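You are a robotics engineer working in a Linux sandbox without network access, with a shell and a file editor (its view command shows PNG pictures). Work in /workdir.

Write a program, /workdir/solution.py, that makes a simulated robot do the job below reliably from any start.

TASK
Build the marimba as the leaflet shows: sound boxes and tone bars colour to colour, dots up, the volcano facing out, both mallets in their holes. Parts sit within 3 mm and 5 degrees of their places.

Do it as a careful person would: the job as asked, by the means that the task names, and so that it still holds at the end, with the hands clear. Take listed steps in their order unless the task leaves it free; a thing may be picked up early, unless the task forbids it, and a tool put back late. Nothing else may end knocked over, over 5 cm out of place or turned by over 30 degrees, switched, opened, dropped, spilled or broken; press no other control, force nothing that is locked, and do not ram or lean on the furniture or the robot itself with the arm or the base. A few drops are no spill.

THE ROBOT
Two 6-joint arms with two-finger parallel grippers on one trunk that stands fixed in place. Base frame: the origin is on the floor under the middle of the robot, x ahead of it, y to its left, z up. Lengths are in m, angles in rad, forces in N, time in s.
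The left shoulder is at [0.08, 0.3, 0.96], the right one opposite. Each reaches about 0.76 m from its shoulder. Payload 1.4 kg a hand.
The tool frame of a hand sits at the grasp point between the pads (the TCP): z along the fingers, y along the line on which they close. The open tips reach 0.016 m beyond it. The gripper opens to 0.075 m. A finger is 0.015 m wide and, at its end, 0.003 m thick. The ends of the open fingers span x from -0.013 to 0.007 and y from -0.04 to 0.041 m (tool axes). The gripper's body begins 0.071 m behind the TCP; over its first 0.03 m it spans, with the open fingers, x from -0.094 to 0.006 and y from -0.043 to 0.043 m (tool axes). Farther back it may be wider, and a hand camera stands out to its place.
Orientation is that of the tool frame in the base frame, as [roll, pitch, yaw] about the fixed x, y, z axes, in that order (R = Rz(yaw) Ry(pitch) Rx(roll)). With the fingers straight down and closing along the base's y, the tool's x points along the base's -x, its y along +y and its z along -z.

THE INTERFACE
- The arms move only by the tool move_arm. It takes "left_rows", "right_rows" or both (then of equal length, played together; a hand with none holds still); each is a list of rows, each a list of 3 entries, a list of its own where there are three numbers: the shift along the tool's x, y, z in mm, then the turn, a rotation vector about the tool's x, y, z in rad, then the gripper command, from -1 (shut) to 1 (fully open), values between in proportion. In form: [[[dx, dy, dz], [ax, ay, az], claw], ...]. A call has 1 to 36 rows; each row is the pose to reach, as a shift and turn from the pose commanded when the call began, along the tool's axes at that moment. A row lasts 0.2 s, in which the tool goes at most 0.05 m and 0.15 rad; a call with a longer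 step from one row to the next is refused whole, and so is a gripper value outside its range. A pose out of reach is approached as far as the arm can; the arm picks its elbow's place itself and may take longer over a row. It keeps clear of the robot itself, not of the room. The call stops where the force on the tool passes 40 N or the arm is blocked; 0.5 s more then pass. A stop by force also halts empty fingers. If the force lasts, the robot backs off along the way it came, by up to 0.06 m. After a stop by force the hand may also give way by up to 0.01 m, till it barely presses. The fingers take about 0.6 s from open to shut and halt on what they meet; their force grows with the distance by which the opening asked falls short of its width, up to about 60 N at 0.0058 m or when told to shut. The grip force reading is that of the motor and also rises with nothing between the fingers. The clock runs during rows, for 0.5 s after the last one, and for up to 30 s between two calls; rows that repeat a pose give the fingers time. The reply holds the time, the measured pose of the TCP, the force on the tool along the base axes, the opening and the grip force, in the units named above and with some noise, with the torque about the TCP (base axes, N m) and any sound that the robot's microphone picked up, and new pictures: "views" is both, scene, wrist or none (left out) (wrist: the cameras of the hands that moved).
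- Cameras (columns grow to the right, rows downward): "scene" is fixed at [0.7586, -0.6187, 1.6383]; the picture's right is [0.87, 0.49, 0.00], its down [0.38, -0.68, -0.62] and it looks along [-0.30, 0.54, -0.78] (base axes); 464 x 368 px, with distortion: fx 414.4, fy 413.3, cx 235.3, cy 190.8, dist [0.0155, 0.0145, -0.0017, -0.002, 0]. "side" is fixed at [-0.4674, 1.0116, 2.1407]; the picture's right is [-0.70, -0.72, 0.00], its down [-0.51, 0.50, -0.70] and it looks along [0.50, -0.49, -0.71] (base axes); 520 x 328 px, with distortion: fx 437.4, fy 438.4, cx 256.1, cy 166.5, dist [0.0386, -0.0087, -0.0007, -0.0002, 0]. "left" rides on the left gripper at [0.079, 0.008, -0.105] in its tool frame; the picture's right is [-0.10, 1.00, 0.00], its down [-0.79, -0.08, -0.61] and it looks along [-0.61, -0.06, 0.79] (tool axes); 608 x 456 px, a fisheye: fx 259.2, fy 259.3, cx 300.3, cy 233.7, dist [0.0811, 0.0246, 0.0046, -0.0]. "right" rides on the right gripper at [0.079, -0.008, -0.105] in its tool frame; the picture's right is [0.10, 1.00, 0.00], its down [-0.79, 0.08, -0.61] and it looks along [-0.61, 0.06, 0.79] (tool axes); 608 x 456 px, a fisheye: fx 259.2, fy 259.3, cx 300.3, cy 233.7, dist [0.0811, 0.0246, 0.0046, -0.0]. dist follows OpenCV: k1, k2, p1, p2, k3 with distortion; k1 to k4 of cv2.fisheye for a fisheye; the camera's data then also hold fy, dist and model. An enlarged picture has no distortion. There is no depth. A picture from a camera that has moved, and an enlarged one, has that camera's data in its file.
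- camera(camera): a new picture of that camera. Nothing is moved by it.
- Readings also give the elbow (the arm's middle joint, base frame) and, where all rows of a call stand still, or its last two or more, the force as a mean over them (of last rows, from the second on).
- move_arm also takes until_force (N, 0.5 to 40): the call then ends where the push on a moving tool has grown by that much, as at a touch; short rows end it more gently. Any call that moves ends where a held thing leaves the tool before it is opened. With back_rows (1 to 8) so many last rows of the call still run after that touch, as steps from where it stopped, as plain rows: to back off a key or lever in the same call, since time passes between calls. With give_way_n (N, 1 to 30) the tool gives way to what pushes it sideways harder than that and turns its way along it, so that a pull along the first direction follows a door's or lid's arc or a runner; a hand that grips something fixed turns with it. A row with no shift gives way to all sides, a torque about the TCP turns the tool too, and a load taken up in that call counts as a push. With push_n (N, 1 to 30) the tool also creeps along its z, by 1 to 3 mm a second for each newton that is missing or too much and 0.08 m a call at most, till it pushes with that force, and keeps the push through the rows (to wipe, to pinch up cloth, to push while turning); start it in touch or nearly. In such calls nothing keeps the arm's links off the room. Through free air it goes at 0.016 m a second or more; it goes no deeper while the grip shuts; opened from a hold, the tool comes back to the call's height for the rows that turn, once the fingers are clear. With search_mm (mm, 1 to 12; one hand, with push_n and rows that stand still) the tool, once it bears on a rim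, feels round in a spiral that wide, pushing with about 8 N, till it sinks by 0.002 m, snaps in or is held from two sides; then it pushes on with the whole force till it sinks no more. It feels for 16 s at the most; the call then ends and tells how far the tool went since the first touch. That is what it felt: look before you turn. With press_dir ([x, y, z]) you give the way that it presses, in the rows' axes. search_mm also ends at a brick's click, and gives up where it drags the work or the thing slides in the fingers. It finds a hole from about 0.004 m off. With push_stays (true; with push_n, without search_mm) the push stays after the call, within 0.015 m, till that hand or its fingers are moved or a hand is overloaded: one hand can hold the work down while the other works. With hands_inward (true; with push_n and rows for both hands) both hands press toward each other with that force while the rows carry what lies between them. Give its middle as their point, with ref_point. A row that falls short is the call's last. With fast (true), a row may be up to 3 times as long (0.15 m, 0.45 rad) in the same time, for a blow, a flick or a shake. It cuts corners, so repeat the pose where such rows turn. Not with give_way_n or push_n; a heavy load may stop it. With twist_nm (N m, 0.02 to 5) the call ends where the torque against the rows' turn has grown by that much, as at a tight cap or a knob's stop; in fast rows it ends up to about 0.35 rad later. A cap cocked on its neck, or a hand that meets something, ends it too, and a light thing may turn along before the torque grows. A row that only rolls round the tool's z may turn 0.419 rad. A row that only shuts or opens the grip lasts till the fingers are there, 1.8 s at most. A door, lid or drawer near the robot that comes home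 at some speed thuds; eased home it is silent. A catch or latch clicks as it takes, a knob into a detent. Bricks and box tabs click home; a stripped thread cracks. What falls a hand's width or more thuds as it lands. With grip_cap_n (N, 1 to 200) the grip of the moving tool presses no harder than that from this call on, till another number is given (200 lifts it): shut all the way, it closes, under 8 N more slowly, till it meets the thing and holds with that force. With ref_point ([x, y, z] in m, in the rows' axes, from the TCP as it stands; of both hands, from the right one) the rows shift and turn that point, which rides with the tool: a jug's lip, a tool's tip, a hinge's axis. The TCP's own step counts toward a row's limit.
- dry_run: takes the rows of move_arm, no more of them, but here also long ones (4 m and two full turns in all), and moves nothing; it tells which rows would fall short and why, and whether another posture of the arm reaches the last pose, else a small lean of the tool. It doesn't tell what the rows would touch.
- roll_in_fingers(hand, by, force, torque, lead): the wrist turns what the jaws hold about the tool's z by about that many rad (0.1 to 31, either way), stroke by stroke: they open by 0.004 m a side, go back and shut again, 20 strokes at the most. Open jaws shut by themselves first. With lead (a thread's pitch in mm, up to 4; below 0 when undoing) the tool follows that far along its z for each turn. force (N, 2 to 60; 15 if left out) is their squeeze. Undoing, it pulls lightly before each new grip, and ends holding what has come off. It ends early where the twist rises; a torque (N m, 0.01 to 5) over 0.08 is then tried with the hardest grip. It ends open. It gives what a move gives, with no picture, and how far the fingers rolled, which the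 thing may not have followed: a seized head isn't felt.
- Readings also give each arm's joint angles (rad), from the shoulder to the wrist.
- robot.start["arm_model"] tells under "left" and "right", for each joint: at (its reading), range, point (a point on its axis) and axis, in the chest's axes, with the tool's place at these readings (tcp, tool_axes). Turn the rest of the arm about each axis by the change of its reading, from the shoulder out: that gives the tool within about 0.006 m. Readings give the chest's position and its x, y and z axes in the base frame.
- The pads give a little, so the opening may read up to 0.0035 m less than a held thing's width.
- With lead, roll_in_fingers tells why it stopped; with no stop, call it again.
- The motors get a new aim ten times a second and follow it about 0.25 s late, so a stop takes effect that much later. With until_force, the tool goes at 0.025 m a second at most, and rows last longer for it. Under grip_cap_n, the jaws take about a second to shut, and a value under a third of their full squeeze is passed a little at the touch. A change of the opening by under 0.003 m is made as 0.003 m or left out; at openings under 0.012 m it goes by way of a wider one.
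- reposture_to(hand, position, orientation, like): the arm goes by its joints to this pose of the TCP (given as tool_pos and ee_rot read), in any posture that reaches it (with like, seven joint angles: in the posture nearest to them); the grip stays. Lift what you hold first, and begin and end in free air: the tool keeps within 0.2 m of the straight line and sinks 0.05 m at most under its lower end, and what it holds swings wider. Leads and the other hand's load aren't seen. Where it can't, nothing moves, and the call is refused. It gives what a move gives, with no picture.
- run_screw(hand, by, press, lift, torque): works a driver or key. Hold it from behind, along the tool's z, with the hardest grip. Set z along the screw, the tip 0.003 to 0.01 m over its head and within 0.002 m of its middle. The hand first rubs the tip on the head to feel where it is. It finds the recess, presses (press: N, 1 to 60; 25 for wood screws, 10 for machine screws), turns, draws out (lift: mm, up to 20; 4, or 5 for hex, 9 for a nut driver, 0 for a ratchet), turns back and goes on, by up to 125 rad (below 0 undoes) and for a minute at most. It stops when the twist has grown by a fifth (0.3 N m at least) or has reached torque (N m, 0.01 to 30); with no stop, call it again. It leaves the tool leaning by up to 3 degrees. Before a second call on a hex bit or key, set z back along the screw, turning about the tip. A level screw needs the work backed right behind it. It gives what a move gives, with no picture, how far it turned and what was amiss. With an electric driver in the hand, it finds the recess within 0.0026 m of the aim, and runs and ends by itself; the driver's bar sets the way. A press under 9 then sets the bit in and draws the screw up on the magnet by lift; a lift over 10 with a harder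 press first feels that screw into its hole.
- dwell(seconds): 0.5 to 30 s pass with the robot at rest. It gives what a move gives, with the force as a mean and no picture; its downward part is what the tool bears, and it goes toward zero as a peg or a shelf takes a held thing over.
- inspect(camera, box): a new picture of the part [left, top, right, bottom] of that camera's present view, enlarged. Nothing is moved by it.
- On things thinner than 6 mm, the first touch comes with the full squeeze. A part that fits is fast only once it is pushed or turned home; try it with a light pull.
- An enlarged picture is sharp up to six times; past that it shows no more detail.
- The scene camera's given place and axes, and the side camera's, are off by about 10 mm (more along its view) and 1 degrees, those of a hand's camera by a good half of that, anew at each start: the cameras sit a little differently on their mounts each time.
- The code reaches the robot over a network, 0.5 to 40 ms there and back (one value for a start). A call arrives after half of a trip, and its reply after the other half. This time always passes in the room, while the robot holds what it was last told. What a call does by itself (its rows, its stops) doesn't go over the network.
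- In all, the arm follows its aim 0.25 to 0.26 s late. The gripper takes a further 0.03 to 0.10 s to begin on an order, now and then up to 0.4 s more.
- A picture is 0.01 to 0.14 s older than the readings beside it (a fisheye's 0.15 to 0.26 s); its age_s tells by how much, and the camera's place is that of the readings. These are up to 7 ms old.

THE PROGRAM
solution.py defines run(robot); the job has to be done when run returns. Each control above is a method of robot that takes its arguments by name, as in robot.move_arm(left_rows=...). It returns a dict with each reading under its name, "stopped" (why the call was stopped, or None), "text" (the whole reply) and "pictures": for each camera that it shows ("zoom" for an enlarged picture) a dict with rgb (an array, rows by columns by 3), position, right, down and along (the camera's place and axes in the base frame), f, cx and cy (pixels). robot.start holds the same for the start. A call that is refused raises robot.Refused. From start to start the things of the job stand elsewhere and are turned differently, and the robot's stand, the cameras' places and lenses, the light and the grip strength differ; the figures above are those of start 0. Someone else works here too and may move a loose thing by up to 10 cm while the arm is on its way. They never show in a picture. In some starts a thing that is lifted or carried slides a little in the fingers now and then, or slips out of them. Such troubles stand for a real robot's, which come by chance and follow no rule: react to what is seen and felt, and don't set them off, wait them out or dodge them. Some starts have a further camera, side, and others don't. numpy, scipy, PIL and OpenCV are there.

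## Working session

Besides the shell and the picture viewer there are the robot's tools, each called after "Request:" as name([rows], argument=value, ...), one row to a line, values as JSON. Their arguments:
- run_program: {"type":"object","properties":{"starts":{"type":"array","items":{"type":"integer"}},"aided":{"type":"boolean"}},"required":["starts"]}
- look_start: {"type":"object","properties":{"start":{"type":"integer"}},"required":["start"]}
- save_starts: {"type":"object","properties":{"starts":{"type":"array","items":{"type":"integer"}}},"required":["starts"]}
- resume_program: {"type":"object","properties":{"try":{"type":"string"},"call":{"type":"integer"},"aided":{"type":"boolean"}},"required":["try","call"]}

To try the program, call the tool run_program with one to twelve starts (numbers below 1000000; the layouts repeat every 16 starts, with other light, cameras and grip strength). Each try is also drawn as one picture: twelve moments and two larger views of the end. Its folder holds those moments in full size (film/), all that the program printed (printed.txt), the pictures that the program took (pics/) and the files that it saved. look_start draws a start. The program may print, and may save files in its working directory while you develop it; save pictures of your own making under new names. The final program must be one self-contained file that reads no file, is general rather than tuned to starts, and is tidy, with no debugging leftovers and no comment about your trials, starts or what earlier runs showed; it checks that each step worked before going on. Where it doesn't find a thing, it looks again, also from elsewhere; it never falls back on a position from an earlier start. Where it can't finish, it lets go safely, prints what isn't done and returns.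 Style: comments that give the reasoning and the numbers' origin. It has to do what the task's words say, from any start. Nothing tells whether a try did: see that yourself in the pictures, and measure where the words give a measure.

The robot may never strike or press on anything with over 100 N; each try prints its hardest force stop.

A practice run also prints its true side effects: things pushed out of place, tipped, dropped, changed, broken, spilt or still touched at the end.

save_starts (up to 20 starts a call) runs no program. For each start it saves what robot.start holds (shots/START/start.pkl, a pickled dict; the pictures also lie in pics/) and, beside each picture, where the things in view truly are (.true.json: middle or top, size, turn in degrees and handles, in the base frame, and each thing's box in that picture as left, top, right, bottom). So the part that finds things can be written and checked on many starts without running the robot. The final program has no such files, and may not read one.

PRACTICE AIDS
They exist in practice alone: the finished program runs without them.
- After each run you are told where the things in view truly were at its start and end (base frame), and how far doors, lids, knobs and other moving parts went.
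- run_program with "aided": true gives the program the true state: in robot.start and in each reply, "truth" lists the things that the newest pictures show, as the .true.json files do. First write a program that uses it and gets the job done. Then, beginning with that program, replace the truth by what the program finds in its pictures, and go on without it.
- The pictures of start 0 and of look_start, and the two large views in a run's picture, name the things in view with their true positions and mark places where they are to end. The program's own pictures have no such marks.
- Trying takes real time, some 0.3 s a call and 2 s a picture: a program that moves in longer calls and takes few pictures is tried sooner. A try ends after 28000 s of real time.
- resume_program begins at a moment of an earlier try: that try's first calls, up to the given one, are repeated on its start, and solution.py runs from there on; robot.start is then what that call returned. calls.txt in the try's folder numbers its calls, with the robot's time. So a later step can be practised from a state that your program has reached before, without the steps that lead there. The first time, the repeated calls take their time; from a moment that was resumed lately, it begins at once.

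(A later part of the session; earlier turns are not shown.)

```bash
cd /workdir; sed -n 291,520p src/g_world.py
```

```text
                ("leaflet", LEAFLET, 0.015, flat_poses(np.arange(0.5, 0.95, 0.03), np.arange(-0.6, 0.6, 0.03), facing_robot)),
                ("rack", RACK, 0.01, flat_poses(np.arange(0.17, 0.6, 0.015), np.arange(-0.3, 0.3, 0.03), facing_robot))):
            evidence, thing = Evidence(views, self.scene), Thing(name, shape, None)
            if choose(thing, flat_guesses(evidence, shape, poses, 3, step), views, evidence, self.scene, True)[0] > 0:
                self.things[name] = thing

    def find_parts(self, names, views, places):
        """Seek loose parts, with more guesses each round for those that are still missing."""
        before = {name: [self.things.pop(name).T] for name in names if name in self.things}
        places = places[places[:, 0] > self["table"].T[0, 3]]
        if "leaflet" in self.things:
            places = places[LEAFLET.depth_inside(carry(inv(self["leaflet"].T), places)) < -0.02]
        for count in (2, 4, 8, 16) if before else (2, 4, 8):
            for name in [name for name in names if name not in self.things]:
                # A bar whose dot isn't found may lie on it.
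                shape, paint = PARTS[name][0], PAINT["bar" if count == 16 and name in BAR_NAMES else PARTS[name][1]]
                if name == "panel" and name not in before:
                    self.find_stand(views, places, count)
                evidence, thing = Evidence(views, self.scene), Thing(name, shape, None)
                guesses = before.get(name, []) + self.usual_poses(name) + loose_guesses(evidence, shape, paint, places, count)
                guesses = [thing.T for thing.T in guesses if evidence.lead(thing, paint) > -0.3]
                gain, agreement = choose(thing, guesses, views, evidence, self.scene)
                TRACE('part', count, name, gain, agreement, thing, guesses and evidence.lead(thing, paint))
                if gain > 0 and agreement > GOOD_MATCH - 0.02 * (min(count, 8) - 4) and evidence.lead(thing, paint) > 0:
                    self.things[name] = thing
        for name in names:
            if name in self.things:
                polish(self[name], views, self.scene)
        return [name for name in names if name not in self.things]

    def usual_poses(self, name):
        """A part may be in its seat, in the stand, or in one of the rack's slots or end holes."""
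        poses = [self["frame"].T @ SEATS[name]]
        if name == "panel" and "stand" in self.things:
            poses += [self["stand"].T @ IN_STAND, self["stand"].T @ IN_STAND @ HALF_TURN]
        if name in MALLET_NAMES and "rack" in self.things:
            poses += [self["rack"].T @ seat(x, 0, 8) for x in (-222, 222)]
        if name in BOX_NAMES and "rack" in self.things:
            poses += [self["rack"].T @ seat(x, 0, 8 + box_length(BOX_NAMES.index(name)) / 2) for x in range(-175, 200, 50)]
        return poses

    def find_stand(self, views, places, count):
        """The stand is plain wood, so it is sought together with the panel in it."""
        scene = [thing for thing in self.scene if thing.name != "stand"]
        evidence, both = Evidence(views, scene), Thing("stand", STANDING_PANEL, None)
        places, guesses = places[np.abs(places[:, 2] - TABLE_TOP - 0.05) < 0.025], []
        for place in evidence.spots(PAINT["pine"], places, count // 2) + evidence.spots(PAINT["cream"], places, count):
            poses = flat_poses(*(place[:2, None] + np.arange(-0.06, 0.061, 0.008)), np.arange(0, 180, 10) * DEG)
            guesses += flat_guesses(evidence.near(place, 7), both.shape, poses, 1, 0.005)
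        gain, agreement = choose(both, guesses + [T @ HALF_TURN for T in guesses], views, evidence, scene, True)
        TRACE('part', count, 'stand', gain, agreement, both, 0)
        if gain > 0 and agreement > GOOD_MATCH:
            self.things["stand"] = Thing("stand", STAND, both.T)

    # ---- keeping track

    def leeway(self, thing, doubt, arm):
        """How a thing may have moved: in the plane of this arm's pads, flat on the table, or any way."""
        turn = doubt / min(thing.shape.radius, 0.15)
        if arm.held is thing:
            return Freedom([thing], thing.T @ inv(arm.hold) @ shift(PINCH), (doubt, 0.3 * MM, doubt), (0.008, turn, 0.008))
        level = lain_down(thing) if thing.name in PARTS else thing.T
        if level is not None and thing.away_from(level) < 0.1 * MM:
            return sliding(self.group(thing) if thing.name == "frame" else [thing], doubt, turn)
        return Freedom([thing], shift(thing.centre), doubt, turn)

    def look(self, arm, wanted=(), close_up=None):
        """A picture by an arm's camera (and close-ups of a place by the fixed ones) corrects the arm and all
        that it shows, together. What doesn't fit becomes a suspect; for a wanted thing that is a setback."""
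        views = [self.picture(arm.name, PAST_FINGERS)] + ([] if close_up is None else self.close_ups(close_up))
        eye, scene = self.freedom_of(views[0]), self.scene
        arm.carry_along()
        eye.members += [arm.held] if arm.held else []
        shown = [thing for thing in scene if thing.name not in ("table", "trunk", "leaflet")]
        counts = sum(np.bincount(Edges(view, shown, scene, 12).owner, minlength=len(scene)) for view in views)
        sought = [thing for thing in shown if thing in wanted
                  or counts[scene.index(thing)] > 8 and thing.name not in self.suspects]
        own = {thing: self.leeway(thing, thing.doubt, arm) for thing in sought if thing.name not in self.seated}
        freedoms = [eye, *own.values()] + [Freedom([view], shift(close_up), 1.2 * MM, 0.001) for view in views[1:]]
        if sought:
            fit_finely(views, sought, scene, freedoms, (8, 4), 400)
        for thing in (thing for thing in wanted if thing in own):
            agreement = match(views, thing, scene)[0]
            for doubt, enough in ((3 * MM, 0.75), (10 * MM, 0.55), (25 * MM, 0.4)):
                if agreement < enough and (doubt < 20 * MM or thing is arm.held):
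                    before = [(member, member.T) for member in own[thing].members]
                    fit(views, [thing], scene, [self.leeway(thing, doubt, arm)])
                    found = match(views, thing, scene)[0]
                    if found > agreement + 0.02 + 6 * doubt:
                        agreement = found
                    else:
                        for member, member.T in before:
                            pass
        if sought:
            covariance = fit_finely(views, sought, scene, freedoms, (4, 2), 400)
            scores = dict(zip(sought, matches(views, sought, scene)))
            if arm.held:
                arm.hold = inv(views[0].riders[2].T) @ arm.held.T
            if sum((score - 0.4) * count for thing, (score, count) in scores.items() if thing is not arm.held) > 0:
                arm.learn(eye.moved, covariance[:6, :6])
            for thing, (score, count) in scores.items():
                if thing.name not in self.seated and is_amiss(thing, score, count, views, scene, thing in wanted):
                    self.suspects.add(thing.name)
                elif count > 60:
                    self.suspects.discard(thing.name)
                    thing.doubt = max(thing.doubt / 2, 0.4 * MM if thing.name == "frame" else MM)
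            arm.carry_along()
            TRACE('look', arm, views, sought, scores, eye, own, wanted)
        for thing in wanted:
            if thing.name in self.suspects:
                raise Setback(f"the {thing.name} isn't where it should be")
        return views

    def track(self, thing, views, reach):
        """Find a thing again that has slid to within `reach` of where it is believed to be."""
        group = self.group(thing)
        scene, lead = [other for other in self.scene if other not in group], max(group, key=lambda member: member.shape.radius)
        offsets, before = np.linspace(-1, 1, 9 + 4 * int(reach / 0.05)), lead.T
        x, y, turn = grid(offsets * reach, offsets * reach, offsets * min(1.5 * reach / lead.shape.radius, 1)).T
        poses = pose(rz(turn), lead.centre + np.c_[x, y, 0 * x]) @ shift(-lead.centre) @ before
        evidence = Evidence(views, scene)
        choose(lead, [before] + flat_guesses(evidence, lead.shape, poses, 3, reach / len(offsets)), views, evidence, scene, True)
        for member in group:
            member.T, member.doubt = member.T if member is lead else lead.T @ inv(before) @ member.T, 3 * MM

    def lose(self, arm):
        """What has slipped out of a hand is taken to be on the table below it, until it is found."""
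        thing, arm.held = arm.held, None
        thing.T = shift((TABLE_TOP + 0.01 - thing.centre[2]) * UP) @ thing.T
        self.suspects.add(thing.name)

    def find_in_hand(self, arm):
        """Seek a part that has slid far in the fingers: it can only have moved in the plane of the pads."""
        thing, tool = arm.held, arm.tool
        views = [self.picture(arm.name, PAST_FINGERS)] + self.close_ups(tool[:3, 3], 0.2)
        scene = [other for other in self.scene if other is not thing]
        evidence, offsets = Evidence(views, scene), np.linspace(-0.03, 0.03, 11)
        x, z, turn = grid(offsets, offsets, np.arange(-90, 91, 6) * DEG).T
        poses = tool @ shift(PINCH) @ pose(ry(turn), np.c_[x, 0 * x, z]) @ shift(-PINCH) @ arm.hold
        found = []
        for thing.T in distinct(poses, evidence.score(thing.shape, poses, 100)[0], 4, thing.shape, 0.008):
            arm.hold = inv(tool) @ thing.T
            fit(views, [thing], self.scene, [self.leeway(thing, 5 * MM, arm)])
            found.append((match(views, thing, self.scene)[0], inv(tool) @ thing.T))
        agreement, arm.hold = max(found, key=lambda entry: entry[0])
        arm.carry_along()
        TRACE('in hand', thing.name, agreement)
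        if agreement > GOOD_MATCH:
            self.suspects.discard(thing.name)
        return agreement > GOOD_MATCH

    def outlooks_on(self, places):
        """The free arms' outlooks that show some places best, three for each place."""
        options, chosen = [(arm, q) for arm in self.arms.values() if not arm.held for q in OUTLOOKS], set()
        fixed = [thing for thing in self.scene if thing.name not in self.suspects]
        for place in places:
            points, worth = place + grid(*[(-0.06, -0.02, 0.02, 0.06)] * 2, [0]), []
            for arm, q in options:
                lens = arm.tool_at(q) @ arm.lens
                sight = points - lens[:3, 3]
                ahead = unit(sight) @ lens[:3, :3] @ unit((0, -0.3, 1)) > 0.8
                worth.append((ahead & (trace(lens[:3, 3], unit(sight), fixed)[0] > norm(sight) - 0.02)) @ (1 / norm(sight)))
            chosen |= set(np.argsort(worth)[-3:])
        return [options[k] for k in sorted(chosen)]

    def review(self, everywhere=False):
        """Look for the suspects from elsewhere: near where they were, or else all over the table."""
        names = [name for name in [*self.things, *PARTS] if name in self.suspects or name not in self.things]
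        names = [name for name in dict.fromkeys(names) if not self.holder(self.things.get(name, self))]
        everywhere |= any(name not in self.things for name in names)
        places = [] if everywhere else [self[name].centre for name in names]
        places = [place if place[2] < TABLE_TOP + 0.16 else np.append(place[:2], TABLE_TOP + 0.05) for place in places]
        for arm in self.arms.values():
            self.park(arm)
        views = ([view for camera in self.mounts for view in self.tiles(camera)] if everywhere
                 else [view for place in places for view in self.close_ups(place, 0.2)])
        options = [(arm, q) for arm in self.arms.values() if not arm.held for q in OUTLOOKS]
        for arm, q in options if everywhere else self.outlooks_on(places):
            self.park(self.other(arm))
            self.travel(arm, q, FULL_OPENING)
            views += self.look(arm)
        names += [name for name in self.suspects - set(names) if everywhere and not self.holder(self[name])]
        for name in names:
            if name not in PARTS:
                self.track(self[name], views, 0.11)
        self.seated -= set(names)
        near = [places_within(place[:2] - 0.17, place[:2] + 0.17) for place in places] or [places_within(*WORK_AREA)]
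        missing = self.find_parts([name for name in PARTS if name in names], views, np.vstack(near))
        self.suspects -= set(names)
        self.seated |= {name for name in names if name in PARTS and self.is_home(name)}
        TRACE('reviewed', names, 'everywhere' if everywhere else 'near', 'missing', missing)
        if missing and not everywhere:
            self.review(True)
        elif missing:
            raise Setback(f"the {missing[0]} isn't in sight")

    def all_home(self):
        """A last look at the marimba from several sides. A part that fits the pictures far better
        somewhere other than in its seat no longer counts as fitted."""
        frame, views = self["frame"], []
        for arm, q in self.outlooks_on(carry(frame.T, [(x, 0, RAIL * MM) for x in (-0.13, 0.13)])):
            self.park(self.other(arm))
            self.travel(arm, q, FULL_OPENING)
            views += self.look(arm, [frame])
        for name in list(self.seated):
            thing, before = self[name], self[name].T
            at_home = match(views, thing, self.scene)[0]
            agreement = polish(thing, views, self.scene)
            TRACE('final', name, round(at_home, 2), round(agreement, 2), self.is_home(name))
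            if self.is_home(name) or agreement < at_home + 0.15:
                thing.T = before
            else:
                self.seated.discard(name)
        return len(self.seated) == len(PARTS) and not self.suspects


def is_amiss(thing, agreement, count, views, scene, wanted):
    """Edges fade in shadow and gloss, so where they agree poorly the colours have a say. A part in its
    true place gains 1 to 4 in log odds, and one that is gone loses as much."""
    if count < (25 if wanted else 50) or agreement > GOOD_MATCH + 0.05:
        return False
    total, seen = Evidence(views, [other for other in scene if other is not thing]).score(thing.shape, thing.T[None], 600)[:, 0]
    TRACE('doubt', thing.name, agreement, count, total / (seen + 2))
    return agreement + 0.12 * total / (seen + 2) < (0.36 if wanted else 0.2)
```

```bash
cd /workdir; cat src/h_plan.py
```

```text
# ======================================================================================
# Planning: how to hold a part, how to get in and out with it, and how to get from here to there
# ======================================================================================

# The room that each block of a link is given even in the tightest place (fingers from tip to root,
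# hand, wrist, forearm, upper arm), and what is asked for on top of that on the way between places.
PADS = MM * np.array([1, 0.5, 0.5, 2] * 2 + [5, 7, 7, 7, 7, 7] + [10] * 3 + [15] * 3)
HAND_BLOCKS = 14
ROOMY, TRANSIT_ROOM = 5 * MM, 16 * MM
SELF_PAD = 7 * MM       # rows fall short up to 5 mm off the trunk, and aims lie a little beyond their goals
# Points of a finger's pad, as x and z of the tool, and the one by which a grasp is aimed.
PAD_POINTS, PINCH = MM * grid((-4, 0, 4), (-5, -1, 3, 7, 10.5)), np.array([0, 0, 6 * MM])
# About how far (m) the hand moves for a radian of each joint.
LEVERS = np.array([0.45, 0.5, 0.4, 0.25, 0.2, 0.12])
WAY_STEPS = np.arange(0, 0.17, 0.005)

# A way leads out of a tight place, whose last stretch is `narrow` long. A stop is the hand round a part.
Way = collections.namedtuple("Way", "direction length narrow cost")
Stop = collections.namedtuple("Stop", "arm pose grasp opening room empty_way loaded_way cost")


def hand_blocks(tool, opening):
    return np.concatenate([blocks_at(link.blocks, T) for link, T in zip(LINKS, hand_poses(tool, opening))], -3)


def arm_blocks(arm, q, opening):
    base = arm.base(arm.errors)
    return np.concatenate([blocks_at(link.blocks, base @ T)
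                           for link, T in zip(LINKS, link_poses(arm.side, q, opening))], -3)


def solid(things):
    """The blocks of some things. The table is left out: heights tell that more cheaply."""
    return np.concatenate([blocks_at(thing.shape.blocks, thing.T) for thing in things if thing.shape is not TABLE])


def strain(q, margin):
    """A price for postures near a joint's end or with the elbow nearly straight, where aims are less exact."""
    return 0.6 * np.clip(1 - margin / 0.15, 0, 1) ** 2 + 0.8 * np.clip(1 - (q[..., 2] - LOWEST[2]) / 0.5, 0, 1) ** 2


def tightness(room):
    return 2 * (1 - np.clip(room / ROOMY, 0, 1)) ** 2


def traits(tools):
    """Numbers in which poses of the tool that work much alike lie within 1 of each other."""
    return np.concatenate([spot(tools, PINCH) / 0.012, tools[..., :3, 1] / 0.5, tools[..., :3, 2] / 0.3], -1)


def assorted(tools, costs, count):
    """The index of some poses: the cheapest, then again and again the cheapest of those unlike the chosen."""
    marks, costs, chosen = traits(tools), np.array(costs, float), []
    while len(chosen) < min(count, len(costs)) and np.isfinite(costs.min()):
        chosen.append(costs.argmin())
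        unlike = norm(marks - marks[chosen[-1]])
        costs += np.where(unlike < 0.7, np.inf, np.exp(-unlike ** 2 / 6))
    return np.array(chosen, int)


class Grasps:
    """Ways to pinch a part: the tool's pose T in the part's axes, the width and a cost. Of each, `lean`
    is how the tool stands off that pose while the jaws close; the part then turns into line."""

    def __init__(self, T, width, cost, number=None, lean=None):
        self.T, self.width, self.cost = np.asarray(T), np.asarray(width), np.asarray(cost)
        self.number = np.arange(len(T)) if number is None else number
        self.lean = np.broadcast_to(np.eye(4), self.T.shape) if lean is None else lean

    def __len__(self):
        return len(self.T)

    def __getitem__(self, chosen):
        return Grasps(*(column[chosen] for column in (self.T, self.width, self.cost, self.number, self.lean)))

    def leaning(self, angles):
        """The same grasps, each also rolled about one fingertip, so that the other finger goes deeper."""
        more, angles = self[np.tile(np.arange(len(self)), len(angles))], np.repeat(angles, len(self))
        tip = np.c_[np.zeros(len(more)), -np.sign(angles) * more.width / 2, np.full(len(more), FINGER_TIP * MM)]
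        more.lean, more.cost = shift(tip) @ pose(rx(angles)) @ shift(-tip), more.cost + 0.4 * (angles != 0) + 4 * np.abs(angles)
        return more


def pinches_across(block, axis):
    """Tool poses that close along an axis of a block, and the share of the pads that bears in each."""
    low, high, others = block.min(0), block.max(0), [(axis + 1) % 3, (axis + 2) % 3]
    spans = [np.linspace(low[k] + 2 * MM, high[k] - 2 * MM, int(np.clip((high[k] - low[k]) / 0.008, 3, 9)) | 1)
             if k != axis and high[k] - low[k] > 0.009 else [(low[k] + high[k]) / 2] for k in range(3)]
    closing = np.eye(3)[:, [others[1], axis, others[0]]] @ rz(np.array([0, np.pi]))
    R = (closing[:, None] @ ry(np.arange(0, 360, 10) * DEG)).reshape(-1, 3, 3)
    T = (pose(R, grid(*spans)[:, None]) @ shift(-PINCH)).reshape(-1, 4, 4)
    pad = carry(T, np.insert(PAD_POINTS, 1, 0, 1))[..., others]
    bearing = ((pad > low[others] - 0.01 * MM) & (pad < high[others] + 0.01 * MM)).all(-1).mean(-1)
    return T[bearing > 0.35], np.full((bearing > 0.35).sum(), high[axis] - low[axis]), bearing[bearing > 0.35]


@functools.cache
def grasps_of(shape):
    """The cost grows as less of the pads bears and as the lever to the part's middle grows."""
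    found = [pinches_across(block, axis) for block in shape.blocks[:2] for axis in range(3)
             if np.ptp(block[:, axis]) < 0.05 and (axis < 2 or len(shape.blocks) == 1)]
    T, width, bearing = (np.concatenate(column) for column in zip(*found))
    fits = clearance(hand_blocks(T, width + MM), shape.blocks, MM, np.where(PADS > 2 * MM, PADS, 0)[:HAND_BLOCKS]) > 0
    T, width, bearing = T[fits], width[fits], bearing[fits]
    if shape is MALLET:
        T = (pose(rz(np.arange(0, 90, 30) * DEG))[:, None] @ T).reshape(-1, 4, 4)
        width, bearing = np.tile(width, 3), np.tile(bearing, 3)
    return Grasps(T, width, 2 * (1 - bearing) ** 2 + (norm(spot(T, PINCH) - shape.middle) / 0.1) ** 2)


class Space:
    """What an arm has to keep clear of. A load is a shape and its pose in the tool's frame."""

    def __init__(self, arm, things, edge):
        self.arm, self.fixed, self.edge = arm, solid(things), edge

    def room(self, q, opening, enough=TRANSIT_ROOM, also=None):
        """The room beyond its pads that the arm has in some postures. Fingertips may go right down to the table.
        The robot shuns its own trunk by the motors' angles, so near the trunk those must be clear too."""
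        blocks = arm_blocks(self.arm, q, opening)
        heights = blocks[..., 2].min(-1) - TABLE_TOP
        room = np.where(PADS < 2 * MM, np.minimum(4 * heights, heights + 4 * MM), heights - PADS).min(-1)
        fixed = self.fixed if also is None else np.concatenate([self.fixed, also])
        room[room > 0] = np.minimum(room[room > 0], clearance(blocks[room > 0], fixed, enough, PADS))
        near = (room > 0) & (blocks[:, :HAND_BLOCKS, :, 0].min((1, 2)) < TRUNK.high[0] + 0.03)
        if near.any():
            hand = hand_blocks(chain(self.arm.side, q[near] - self.arm.errors[ZERO])[2], np.broadcast_to(opening, len(q))[near])
            room[near] = np.minimum(room[near], clearance(hand, TRUNK.blocks, enough, SELF_PAD))
        return np.minimum(room, enough)

    def load_room(self, q, load, chosen=slice(None)):
        blocks = blocks_at(load[0].blocks, self.arm.tool_at(q) @ load[1])
        return np.minimum(clearance(blocks, self.fixed[chosen], TRANSIT_ROOM), blocks[..., 2].min((1, 2)) - TABLE_TOP)

    def way_out(self, tool, opening, load=None, also=None):
        """The best straight way from a tight place into the open, if there is one.
        Blocks that the load sits deep in are a socket, and out of a socket the only way is up."""
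        back, inward = -tool[:3, 2], unit((0.06 - tool[0, 3], -0.3 * self.arm.side - tool[1, 3], 0))
        directions, socket = [back, unit(back + UP), UP, unit(back + inward / 2)], np.zeros(len(self.fixed), bool)
        if load:
            own = blocks_at(load[0].blocks, tool @ load[1])
            socket = clearance(self.fixed[:, None], own, MM) < -4 * MM
            slants = [unit(UP + rz(turn) @ inward * 0.7) for turn in np.array([0, 1, -1, 2]) * np.pi / 2]
            directions = [UP] if socket.any() else [UP, unit(back + UP), back, *slants]
        best = None
        for rank, direction in enumerate(directions):
            q, margin = self.arm.solve(shift(np.outer(WAY_STEPS, direction)) @ tool)
            q = q[:leading(margin > 0)]
            if len(q) < 3:
                continue
            room = self.room(q, opening, also=also)
            passable, squeeze = room > min(room[0], ROOMY) * 0.7 - 0.3 * MM, 0
            if load:
                beside = self.load_room(q, load, ~socket)
                passable &= beside > min(beside[0], 0) - 1.5 * MM
                squeeze, room = max(-beside[2:].min(), 0), np.minimum(room, self.load_room(q, load))
            worth = (room - 0.04 * WAY_STEPS[:len(q)])[:max(leading(passable), 1)]
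            end = int(worth.argmax())
            cost = 0.1 * rank + (1 - room[end] / TRANSIT_ROOM) ** 2 + squeeze / (2 * MM)
            if end > 1 and room[end] > 3 * MM and (best is None or cost < best.cost):
                tight = end - leading(room[end:0:-1] > min(room[0], ROOMY) + 2 * MM)
                best = Way(direction, WAY_STEPS[end], WAY_STEPS[min(tight + 1, end)], cost)
            if best and best.cost < 0.1 * rank + 0.15:
                break
        return best


class Route:
    """A way for an arm between two postures. The room asked for grows from what the ends have.
    A load stays low and over the table, in case it slips."""

    def __init__(self, space, start, goal, opening, load):
        self.space, self.arm, self.opening, self.load = space, space.arm, opening, load
        self.ends, self.rng, self.wish = np.array([start, goal]), np.random.default_rng(0), 0.9 * TRANSIT_ROOM
        self.at_ends = self.room(self.ends) - 0.25 * np.abs(self.room(self.ends)) - MM

    def room(self, q):
        room = self.space.room(q, self.opening)
        return np.minimum(room, self.space.load_room(q, self.load)) if self.load else room

    def lack(self, q):
        asked = np.minimum((self.at_ends + 0.2 * norm((q[:, None] - self.ends) * LEVERS)).min(1), self.wish)
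        if not self.load:
            return asked - self.room(q)
        x, y, _ = spot(self.arm.tool_at(np.vstack([self.ends, q])) @ self.load[1], self.load[0].middle).T
        beyond = np.maximum(min(*x[:2] - 0.015, self.space.edge + 0.04) - x, np.abs(y) - max(*np.abs(y[:2]) + 0.03, 0.55))
        return np.maximum(asked - self.room(q), beyond[2:])

    @staticmethod
    def line(a, b):
        return np.linspace(a, b, int(norm((b - a) * LEVERS) / 0.008) + 2)

    def within_range(self, q):
        return np.clip(q, self.arm.lowest + 0.02, self.arm.highest - 0.02)

    def cloud(self, count):
        """Free postures above the straight line, and `count` more that are scattered about those."""
        shares = np.concatenate([np.repeat(np.linspace(0, 1, 5), 6), np.clip(self.rng.uniform(-0.2, 1.2, count), 0, 1)])
        rises = np.concatenate([np.tile([0.02, 0.05, 0.09, 0.13, 0.17, 0.22], 5), self.rng.uniform(0, 0.25, count)])
        below = self.arm.tool_at(self.ends[0] + np.outer(shares, self.ends[1] - self.ends[0]))
        nodes = self.arm.solve(shift(np.outer(rises, UP)) @ below)[0]
        nodes[30:] += self.rng.normal(0, 0.07, (count, 6)) * self.rng.random((count, 1)) / LEVERS
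        nodes = self.within_range(nodes)
        return nodes[self.lack(nodes) <= 0]

    def groped(self, tries):
        """The corners of some free way, if trees that are grown at random from both ends meet."""
        def grow(tree, target):
            branch = min(tree, key=lambda branch: norm((branch[-1] - target) * LEVERS))
            points = self.line(branch[-1], target)[1:]
            free = leading(self.lack(points) <= 0)
            tree += [branch + [points[free - 1]]] if free > 1 or free == len(points) else []
            return free == len(points)

        trees, hints = [[[end]] for end in self.ends], np.vstack([self.cloud(100), OUTLOOKS])
        for k in range(tries):
            own, other = trees[k % 2], trees[1 - k % 2]
            base = hints[self.rng.integers(len(hints))] if k % 6 < 2 else own[self.rng.integers(len(own))][-1]
            size = len(own)
            grow(own, self.within_range(base + self.rng.normal(0, 0.05, 6) / LEVERS))
            if len(own) > size and grow(other, own[-1][-1]):
                return trees[0][-1] + trees[1][-1][-2::-1]
        return None

    def shortest(self, between, sure=False):
        """The corners of the shortest way through some postures, or None; if `sure`, they make a free way
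        as they stand. A link is only tested once it is on the shortest way, and where it fails, all that pass near fail too."""
        nodes = np.vstack([self.ends[0], *between, self.ends[1]])
        heights, spans = self.arm.tool_at(nodes)[:, 2, 3] - TABLE_TOP, norm((nodes[:, None] - nodes) * LEVERS) + 1e-9
        lengths = (spans + 0.03) * (1 + bool(self.load) * (heights + heights[:, None]))
        free, barred = np.eye(len(nodes), k=1, dtype=bool) & sure, np.zeros(spans.shape, bool)
        for _ in range(100):
            before, path = dijkstra(np.where(barred & ~free, np.inf, lengths), indices=0, return_predecessors=True)[1], [len(nodes) - 1]
            while path[0] > 0:
                path.insert(0, before[path[0]])
            link = next((link for link in zip(path, path[1:]) if not free[link]), None) if path[0] == 0 else ()
            if not link:
                return nodes[path] if link is None else None
            points = self.line(*nodes[list(link)])
            lacking = self.lack(points)
            free[link], barred[link] = lacking.max() <= 0, True
            if lacking.max() > 0:
                far = norm((nodes - points[lacking.argmax()]) * LEVERS)
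                ahead = (far[:, None] ** 2 - far ** 2 + spans ** 2) / (2 * spans)
                share = np.clip(ahead, 0, spans)
                barred |= far[:, None] ** 2 - share * (2 * ahead - share) < min(lacking.max() + 0.015, 0.7 * far[[0, -1]].min()) ** 2
        return nodes if sure else None

    def rows(self):
        corners = self.shortest(self.cloud(0))
        corners = self.shortest(self.cloud(100)) if corners is None else corners
        for self.wish, tries in ((self.wish, 200), (8 * MM, 300), (3 * MM, 500)):
            found = corners is None and self.groped(tries)
            if found:
                corners = self.shortest([q for a, b in zip(found, found[1:]) for q in ((a + b) / 2, b)][:-1], True)
        if corners is None:
            raise Setback(f"the {self.arm.name} arm has no clear way")
        return [q for a, b in zip(corners, corners[1:]) for q in paced(self.line(a, b), self.room)]


def paced(line, room):
    """Rows along a line of postures: shorter where there is little room, and toward the line's end,
    since the arm trails its aim and would cut the corner."""
    along = norm((line - line[0]) * LEVERS)
    longest = min(0.04, 0.12 * along[-1] / max(np.abs(line[-1] - line[0]).max(), 1e-6))
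    steps = np.minimum(np.clip(2.5 * room(line), 0.008, max(longest, 0.008)), 0.008 + 0.9 * (along[-1] - along))
    rows = np.append(0, np.cumsum(np.diff(along) / steps[1:]))
    shares = np.interp(np.linspace(0, rows[-1], int(rows[-1]) + 2)[1:], rows, np.linspace(0, 1, len(line)))
    return line[0] + np.outer(shares, line[-1] - line[0])


class Stops:
    """The ways in which an arm can have its fingers round a part that stands at one of some poses,
    cheapest first: the grasps, the part's poses, the openings to come and go with, and the costs."""

    def __init__(self, space, shape, poses, grasps, slacks, prices=0.0, lifts=True):
        self.space, self.shape, self.lifts, self.checked, arm = space, shape, lifts, {}, space.arm
        place, number = (index.ravel() for index in np.meshgrid(np.arange(len(poses)), np.arange(len(grasps))))
        tools = poses[place] @ (grasps.T @ grasps.lean)[number]
        down = np.nonzero(tools[:, 2, 2] < 0.1)[0]
        (q, q_up), margins = arm.solve(np.array([tools[down], shift(0.02 * UP) @ tools[down]]))
        good = margins.min(0) > 0.01
        place, grasps, q = place[down[good]], grasps[number[down[good]]], q[good]
        cost = (grasps.cost + np.broadcast_to(prices, len(poses))[place]
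                + strain(q, margins[0, good]) + 0.3 * strain(q_up[good], margins[1, good]))
        room, opening, widening = np.zeros(len(q)), np.zeros(len(q)), np.arange(len(q))
        for slack in slacks:
            wide = np.minimum(grasps.width[widening] + slack, FULL_OPENING)
            found = np.minimum(space.room(q[widening], wide, ROOMY), (wide - grasps.width[widening]) / 2 - MM)
            better = found > room[widening]
            widening = widening[better]
            room[widening], opening[widening] = found[better], wide[better]
        cost = cost + tightness(room)
        order = np.argsort(np.where(room > 0, cost, np.inf))[:(room > 0).sum()]
        self.grasps, self.place, self.opening = grasps[order], place[order], opening[order]
        self.poses, self.cost, self.room = poses[self.place], cost[order], room[order]

    def __len__(self):
        return len(self.cost)

    def __getitem__(self, k):
        """One of them with its ways, or None if the hand can't get in, or not out with the part."""
        if k not in self.checked:
            grasp, opening = self.grasps.T[k] @ self.grasps.lean[k], self.opening[k]
            tool = self.poses[k] @ grasp
            loaded = self.space.way_out(tool, self.grasps.width[k], (self.shape, inv(grasp))) if self.lifts else Way(UP, 0, 0, 0)
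            empty = loaded and self.space.way_out(tool, opening, also=blocks_at(self.shape.blocks, self.poses[k]))
            self.checked[k] = empty and Stop(self.space.arm, self.poses[k], self.grasps[[k]], opening, self.room[k],
                                             empty, loaded, self.cost[k] + empty.cost + loaded.cost)
        return self.checked[k]

    def some(self, count):
        """A few unlike each other, with their ways: neighbours tend to fail alike."""
        return [self[k] for k in assorted(self.poses @ self.grasps.T, self.cost, count) if self[k]]

    def best(self, count=25):
        return min(self.some(count), key=lambda stop: stop.cost, default=None)
```

```bash
cd /workdir; cat src/i_hands.py
```

```text
# ======================================================================================
# What the hands do: take a part, and put it somewhere
# ======================================================================================

# How much wider than a part the jaws may be to take it, and to let it go.
TAKING_SLACKS, LEAVING_SLACKS = MM * np.array([5, 8, 12, 18]), MM * np.array([4, 6, 9, 12])
FINGERTIPS = MM * np.array([[0, -15, 9], [0, 15, 9]])
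EMPTY_JAWS = 3 * MM        # the thinnest parts are 8 mm, and the pads give by up to 3.5 mm
HOVER, LEANS = 6 * MM, np.array([0, -0.15, 0.15, -0.3, 0.3])


def tool_of(stop):
    return stop.pose @ stop.grasp.T[0] @ stop.grasp.lean[0]


def along(way, distance):
    return shift(way.direction * distance)


def stops_to_take(world, arm, thing, grasps, other=None):
    space = world.space(arm, [thing], other)
    return Stops(space, thing.shape, thing.T[None], grasps, TAKING_SLACKS, lifts=not world.holder(thing))


def take(world, thing, stop):
    world.park(world.other(stop.arm))
    stop = reach_round(world, thing, stop)
    stop.arm.glide(along(stop.loaded_way, stop.loaded_way.length) @ tool_of(stop), 0.012)
    check_hold(world, stop.arm)


def reach_round(world, thing, stop):
    """Come in by the stop's way, looking afresh at each halt, and close the jaws."""
    arm, way, world.attempt = stop.arm, stop.empty_way, (thing, stop.grasp.T[0])
    world.travel(arm, arm.solve(along(way, way.length) @ tool_of(stop))[0], stop.opening)
    world.look(arm, [thing])
    planned, stop = stop, stops_to_take(world, arm, thing, stop.grasp).best()
    if not stop or thing.away_from(planned.pose) > 15 * MM:
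        world.attempt = None
        raise Setback(f"from close by the {thing.name} lies otherwise")
    if stop.empty_way.direction @ way.direction < 0.99:
        world.travel(arm, arm.solve(along(stop.empty_way, stop.empty_way.length) @ tool_of(stop))[0], stop.opening)
    way = stop.empty_way
    top, hover = along(way, way.length) @ tool_of(stop), along(way, min(way.narrow + HOVER, way.length))
    try:
        if gap(arm.tool, hover @ tool_of(stop))[0] > 15 * MM:
            arm.glide(hover @ tool_of(stop), opening=stop.opening)
            world.look(arm, [thing])
            stop = stop._replace(pose=thing.T)
        tool = tool_of(stop)
        here = along(way, (arm.tool - tool)[:3, 3] @ way.direction) @ tool
        arm.settle(here, FINGERTIPS, MM + stop.room / 4, way.direction)
        arm.glide(tool, opening=stop.opening)
        miss = arm.settle(tool, FINGERTIPS, 1.5 * MM, tries=2)
        TRACE('reached', arm, thing, stop, miss)
        if miss > 5 * MM:
            raise Setback(f"the fingers don't get round the {thing.name}")
        close_on(world, arm, thing, stop)
    except Setback:
        thing.doubt = 4 * MM
        arm.grip(stop.opening)
        arm.glide(top)
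        raise
    return stop


def close_on(world, arm, thing, stop):
    """The pads bring the part into line, so it can differ from the plan only in their plane.
    They give a little, and a part that has yet to turn into line reads wider."""
    width, leaning = stop.grasp.width[0], gap(np.eye(4), stop.grasp.lean[0])[1]
    off = twist_between(np.eye(4), inv(arm.tool) @ tool_of(stop)) * [1, 0, 1, 0, 1, 0]
    arm.grip(0)
    TRACE('closed', arm, thing, width)
    if not -4 * MM < arm.width - width < 2.5 * MM + 0.03 * leaning:
        raise Setback(f"the jaws don't hold the {thing.name} as planned")
    world.other(arm).held = None if world.holder(thing) else world.other(arm).held
    arm.held, arm.hold, thing.doubt = thing, twist_pose(off) @ inv(stop.grasp.T[0]), 2 * MM
    arm.carry_along()
    world.seated.discard(thing.name)


def check_hold(world, arm, also=(), close_up=None):
    if arm.width < EMPTY_JAWS:
        raise Setback(f"the {arm.held.name} slipped out of the fingers")
    world.look(arm, [arm.held, *also], close_up)


def present_grasp(arm):
    return Grasps(inv(arm.hold)[None], [arm.width + 1.5 * MM], [0.0])


Berth = collections.namedtuple("Berth", "base poses drops prices entry")


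def seat_of(world, name):
    """Where a part may be let go, in the frame's axes: at its seat or so little above that it only slides home.
    `entry` is how far above the seat it enters what guides it."""
    shape, turns = PARTS[name][0], np.array([0, np.pi])
    if name in BOX_NAMES:
        entry, drops = box_length(BOX_NAMES.index(name)) - 20, np.array([3, 8, 15, 24, 34])
    elif name in BAR_NAMES:
        entry, drops = PIN_TOP - RAIL, np.array([2, 6, 10])
    elif name in MALLET_NAMES:
        entry, drops, turns = DECK - MALLET_FOOT, np.array([4, 16, 30]), np.arange(0, 360, 20) * DEG
    else:
        entry, drops, turns = DECK - SILL, np.array([3, 12, 24]), np.zeros(1)
    drop, turn = grid(drops * MM, turns).T
    return Berth(world["frame"], shift(np.outer(drop, UP)) @ SEATS[name] @ pose(rz(turn)), drop, drop / 0.02, entry * MM)


def stops_to_put(world, arm, thing, berth, grasps, other=None):
    space = world.space(arm, [thing], other)
    return Stops(space, thing.shape, berth.base.T @ berth.poses, grasps, LEAVING_SLACKS, berth.prices)


def put(world, arm, berth):
    """Bring the held part over its berth, line it up by sight, lower it and let go."""
    thing, base, world.attempt = arm.held, berth.base, (arm.held, inv(arm.hold))
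    world.park(world.other(arm))

    def plan():
        stop = stops_to_put(world, arm, thing, berth, present_grasp(arm)).best()
        if not stop:
            raise Setback(f"the {thing.name} can't be put in as it lies in the hand")
        chosen = np.abs(base.T @ berth.poses - stop.pose).sum((1, 2)).argmin()
        return stop, berth.poses[chosen], berth.entry - berth.drops[chosen]

    def tool_over(height):
        return shift(height * UP) @ base.T @ goal @ inv(arm.hold)

    stop, goal, entry = plan()
    world.travel(arm, arm.solve(tool_over(stop.loaded_way.length))[0])
    check_hold(world, arm, [base])
    stop, goal, entry = plan()
    if gap(arm.tool, tool_over(stop.loaded_way.length))[0] > 20 * MM:
        world.travel(arm, arm.solve(tool_over(stop.loaded_way.length))[0])
    corners = carry(goal, thing.shape.hull)
    foot = thing.shape.hull[corners[:, 2] < corners[:, 2].min() + 0.5 * MM]
    foot = foot.mean(0) + 0.6 * (foot - foot.mean(0))
    for attempt in range(4):
        arm.glide(tool_over(entry + HOVER + 2 * MM))
        # The last stretch is made by the shoulder alone, since joints that start together don't keep step.
        for _ in range(3):
            check_hold(world, arm, [base], spot(thing.T, foot.mean(0)))
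            touching = arm.solve(tool_over(entry))[0]
            stroke = np.eye(6)[1] * HOVER / norm(spot(thing.T, foot.mean(0))[:2] - (0.08, -0.3 * arm.side))
            ready, before = arm.tool_at(touching - stroke), arm.tool
            miss = arm.settle(ready, carry(arm.hold, foot), 0.4 * MM, unit((tool_over(entry) - ready)[:3, 3]))
            TRACE('lined', arm, thing, miss, gap(arm.tool, before)[0])
            if gap(arm.tool, before)[0] < 1.5 * MM:
                break
        down = arm.q + np.eye(6)[1] * (touching[1] - arm.q[1]) + stroke * min(entry / HOVER, 1.3)
        arm.follow(np.linspace(arm.q, down, 4)[1:])
        TRACE('stroke', arm, thing, down - arm.q)
        arm.glide(tool_over(0))
        check_hold(world, arm, [base], thing.centre)
        off = carry(inv(base.T) @ thing.T, foot) - carry(goal, foot)
        TRACE('lowered', arm, thing, off)
        if off[:, 2].max() < min(entry / 2, 12 * MM) and norm(off[:, :2]).max() < 5 * MM:
            break
    else:
        arm.glide(tool_over(stop.loaded_way.length))
        raise Setback(f"the {thing.name} won't go in")
    arm.grip(stop.opening)
    arm.held, thing.T, thing.doubt, base.doubt = None, shift(-(berth.entry - entry) * UP) @ base.T @ goal, 2 * MM, MM
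    arm.glide(along(stop.empty_way, stop.empty_way.length) @ arm.tool, 0.01)
    world.look(arm, [thing, base], thing.centre)
    TRACE('put', thing, base.T @ SEATS[thing.name])
    if not world.is_home(thing.name):
        raise Setback(f"the {thing.name} hasn't gone home")
    world.seated.add(thing.name)


def lay_down(world, arm):
    """Lay the held part where the table is clear and it is easy to take again, a bar with its dot up."""
    thing, shape, grasp, space = arm.held, arm.held.shape, present_grasp(arm), world.space(arm, other=HOME)
    world.park(world.other(arm))
    lying = np.array([Rotation.align_vectors([-UP], [side])[0].as_matrix() for side in shape.sides])
    places = grid(np.arange(space.edge + 0.09, 0.62, 0.03), -arm.side * np.arange(0, 0.58, 0.03), [0])
    poses = pose((rz(np.arange(12) * 30 * DEG)[:, None] @ lying).reshape(-1, 3, 3), places[:, None]).reshape(-1, 4, 4)
    poses = poses @ shift(-shape.middle)
    poses[:, 2, 3] += TABLE_TOP - carry(poses, shape.hull)[..., 2].min(1)
    poses = poses[arm.solve(shift(0.02 * UP) @ poses @ grasp.T)[1] > 0]
    room, (x, y, _) = clearance(blocks_at(shape.blocks, poses), space.fixed, 0.05), spot(poses, shape.middle).T
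    prices = 5 * (1 - room / 0.05) ** 2 + np.hypot(x - 0.4, np.abs(y) - 0.4) / 0.2 + (shape in BARS) * 2 * (1 - poses[:, 2, 2])
    for drop in MM * np.array([2, 12, 25, 45]):
        stop = Stops(space, shape, shift(drop * UP) @ poses[room > 0.01], grasp, TAKING_SLACKS, prices[room > 0.01]).best()
        if stop:
            break
    else:
        raise Setback(f"there is no room to lay the {thing.name} down")
    world.travel(arm, arm.solve(along(stop.loaded_way, stop.loaded_way.length) @ tool_of(stop))[0])
    arm.glide(tool_of(stop))
    arm.grip(stop.opening)
    arm.held, thing.T, thing.doubt = None, shift(-drop * UP) @ stop.pose, 4 * MM + drop / 4
    arm.glide(along(stop.empty_way, stop.empty_way.length) @ arm.tool, 0.01)
    world.look(arm, [thing], thing.centre)


# ---- from hand to hand

Meeting = collections.namedtuple("Meeting", "giver q grasp cost")


@functools.cache
def offers(side):
    """Poses of the tool that an arm holds with ease in the space over the table that both arms reach."""
    rng, count = np.random.default_rng(0), 60000
    T = pose(Rotation.random(count, rng).as_matrix(), rng.uniform((0.25, -0.14, 0.88), (0.5, 0.14, 1.1), (count, 3)))
    q = joints_for(side, T)
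    return T[(np.minimum(q - LOWEST, HIGHEST - q).min(-1) > 0.1) & (T[:, 2, 2] < 0)]


def crowding(grasp, others):
    """A price for how near two hands, their jaws a little open, come to each other on one part."""
    room = clearance(hand_blocks(others.T, others.width + 14 * MM), hand_blocks(grasp.T[0], grasp.width[0] + 10 * MM),
                     0.016, PADS[:HAND_BLOCKS])
    return np.where(room > 4 * MM, 2 * (1 - room / 0.016) ** 2, np.inf)


def meeting(world, giver, thing, given, taken):
    """Where an arm can hold out a part so that the other can take it, and both can draw back; low, in case it drops."""
    arms, tools = (giver, world.other(giver)), offers(giver.side)
    tools = np.array([tools, tools @ inv(given.T[0]) @ taken.T[0]])
    tools = tools[:, (arms[1].solve(tools[1])[1] > 0.04) & (tools[1, :, 2, 2] < 0.05)]
    solved = [arm.solve(np.array([own, own @ shift((0, 0, -0.05)), shift(0.025 * UP) @ own])) for arm, own in zip(arms, tools)]
    cost = (tools[0, :, 2, 3] - 0.88) / 0.2 + sum(np.where(margin.min(0) > 0.03, strain(q, margin).mean(0), np.inf) for q, margin in solved)
    order = np.argsort(cost)[:min(np.isfinite(cost).sum(), 60)]
    if not len(order):
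        return None
    (q, p), widths = (q[:2, order] for q, _ in solved), (given.width[0] + 10 * MM, taken.width[0] + 14 * MM)
    spaces = [world.space(arm, [thing], HOME) for arm in arms]
    room = [space.room(k, width, 0.03) for space, own, width in zip(spaces, (q, p), widths) for k in own]
    room.append(spaces[0].load_room(q[0], (thing.shape, inv(given.T[0]))) * 2)
    blocks = [arm_blocks(arm, own[0], width) for arm, own, width in zip(arms, (q, p), widths)]
    room += [clearance(own[:, HAND_BLOCKS:], other, 0.03, PADS[HAND_BLOCKS:]) for own, other in (blocks, blocks[::-1])]
    room = np.min(room, 0)
    cost = np.where(room > 0.012, cost[order] + (1 - room / 0.03) ** 2, np.inf)
    return Meeting(giver, q[0, cost.argmin()], taken, cost.min()) if np.isfinite(cost.min()) else None


def hand_over(world, plan):
    giver, taker, thing = plan.giver, world.other(plan.giver), plan.giver.held
    world.attempt = thing, plan.grasp.T[0]
    world.park(taker)
    world.travel(giver, plan.q)
    check_hold(world, giver)
    stop, opening = stops_to_take(world, taker, thing, plan.grasp).best(), giver.width + 12 * MM
    if not stop:
        raise Setback(f"the {taker.name} hand can't get at the {thing.name}")
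    thing.doubt = 3 * MM
    reach_round(world, thing, stop)
    giver.grip(opening)
    way = world.space(giver, [thing]).way_out(giver.tool, opening, also=solid([thing]))
    giver.glide(along(way, way.length) @ giver.tool if way else giver.tool @ shift((0, 0, -0.04)), 0.01)
    world.park(giver)
    check_hold(world, taker)
```

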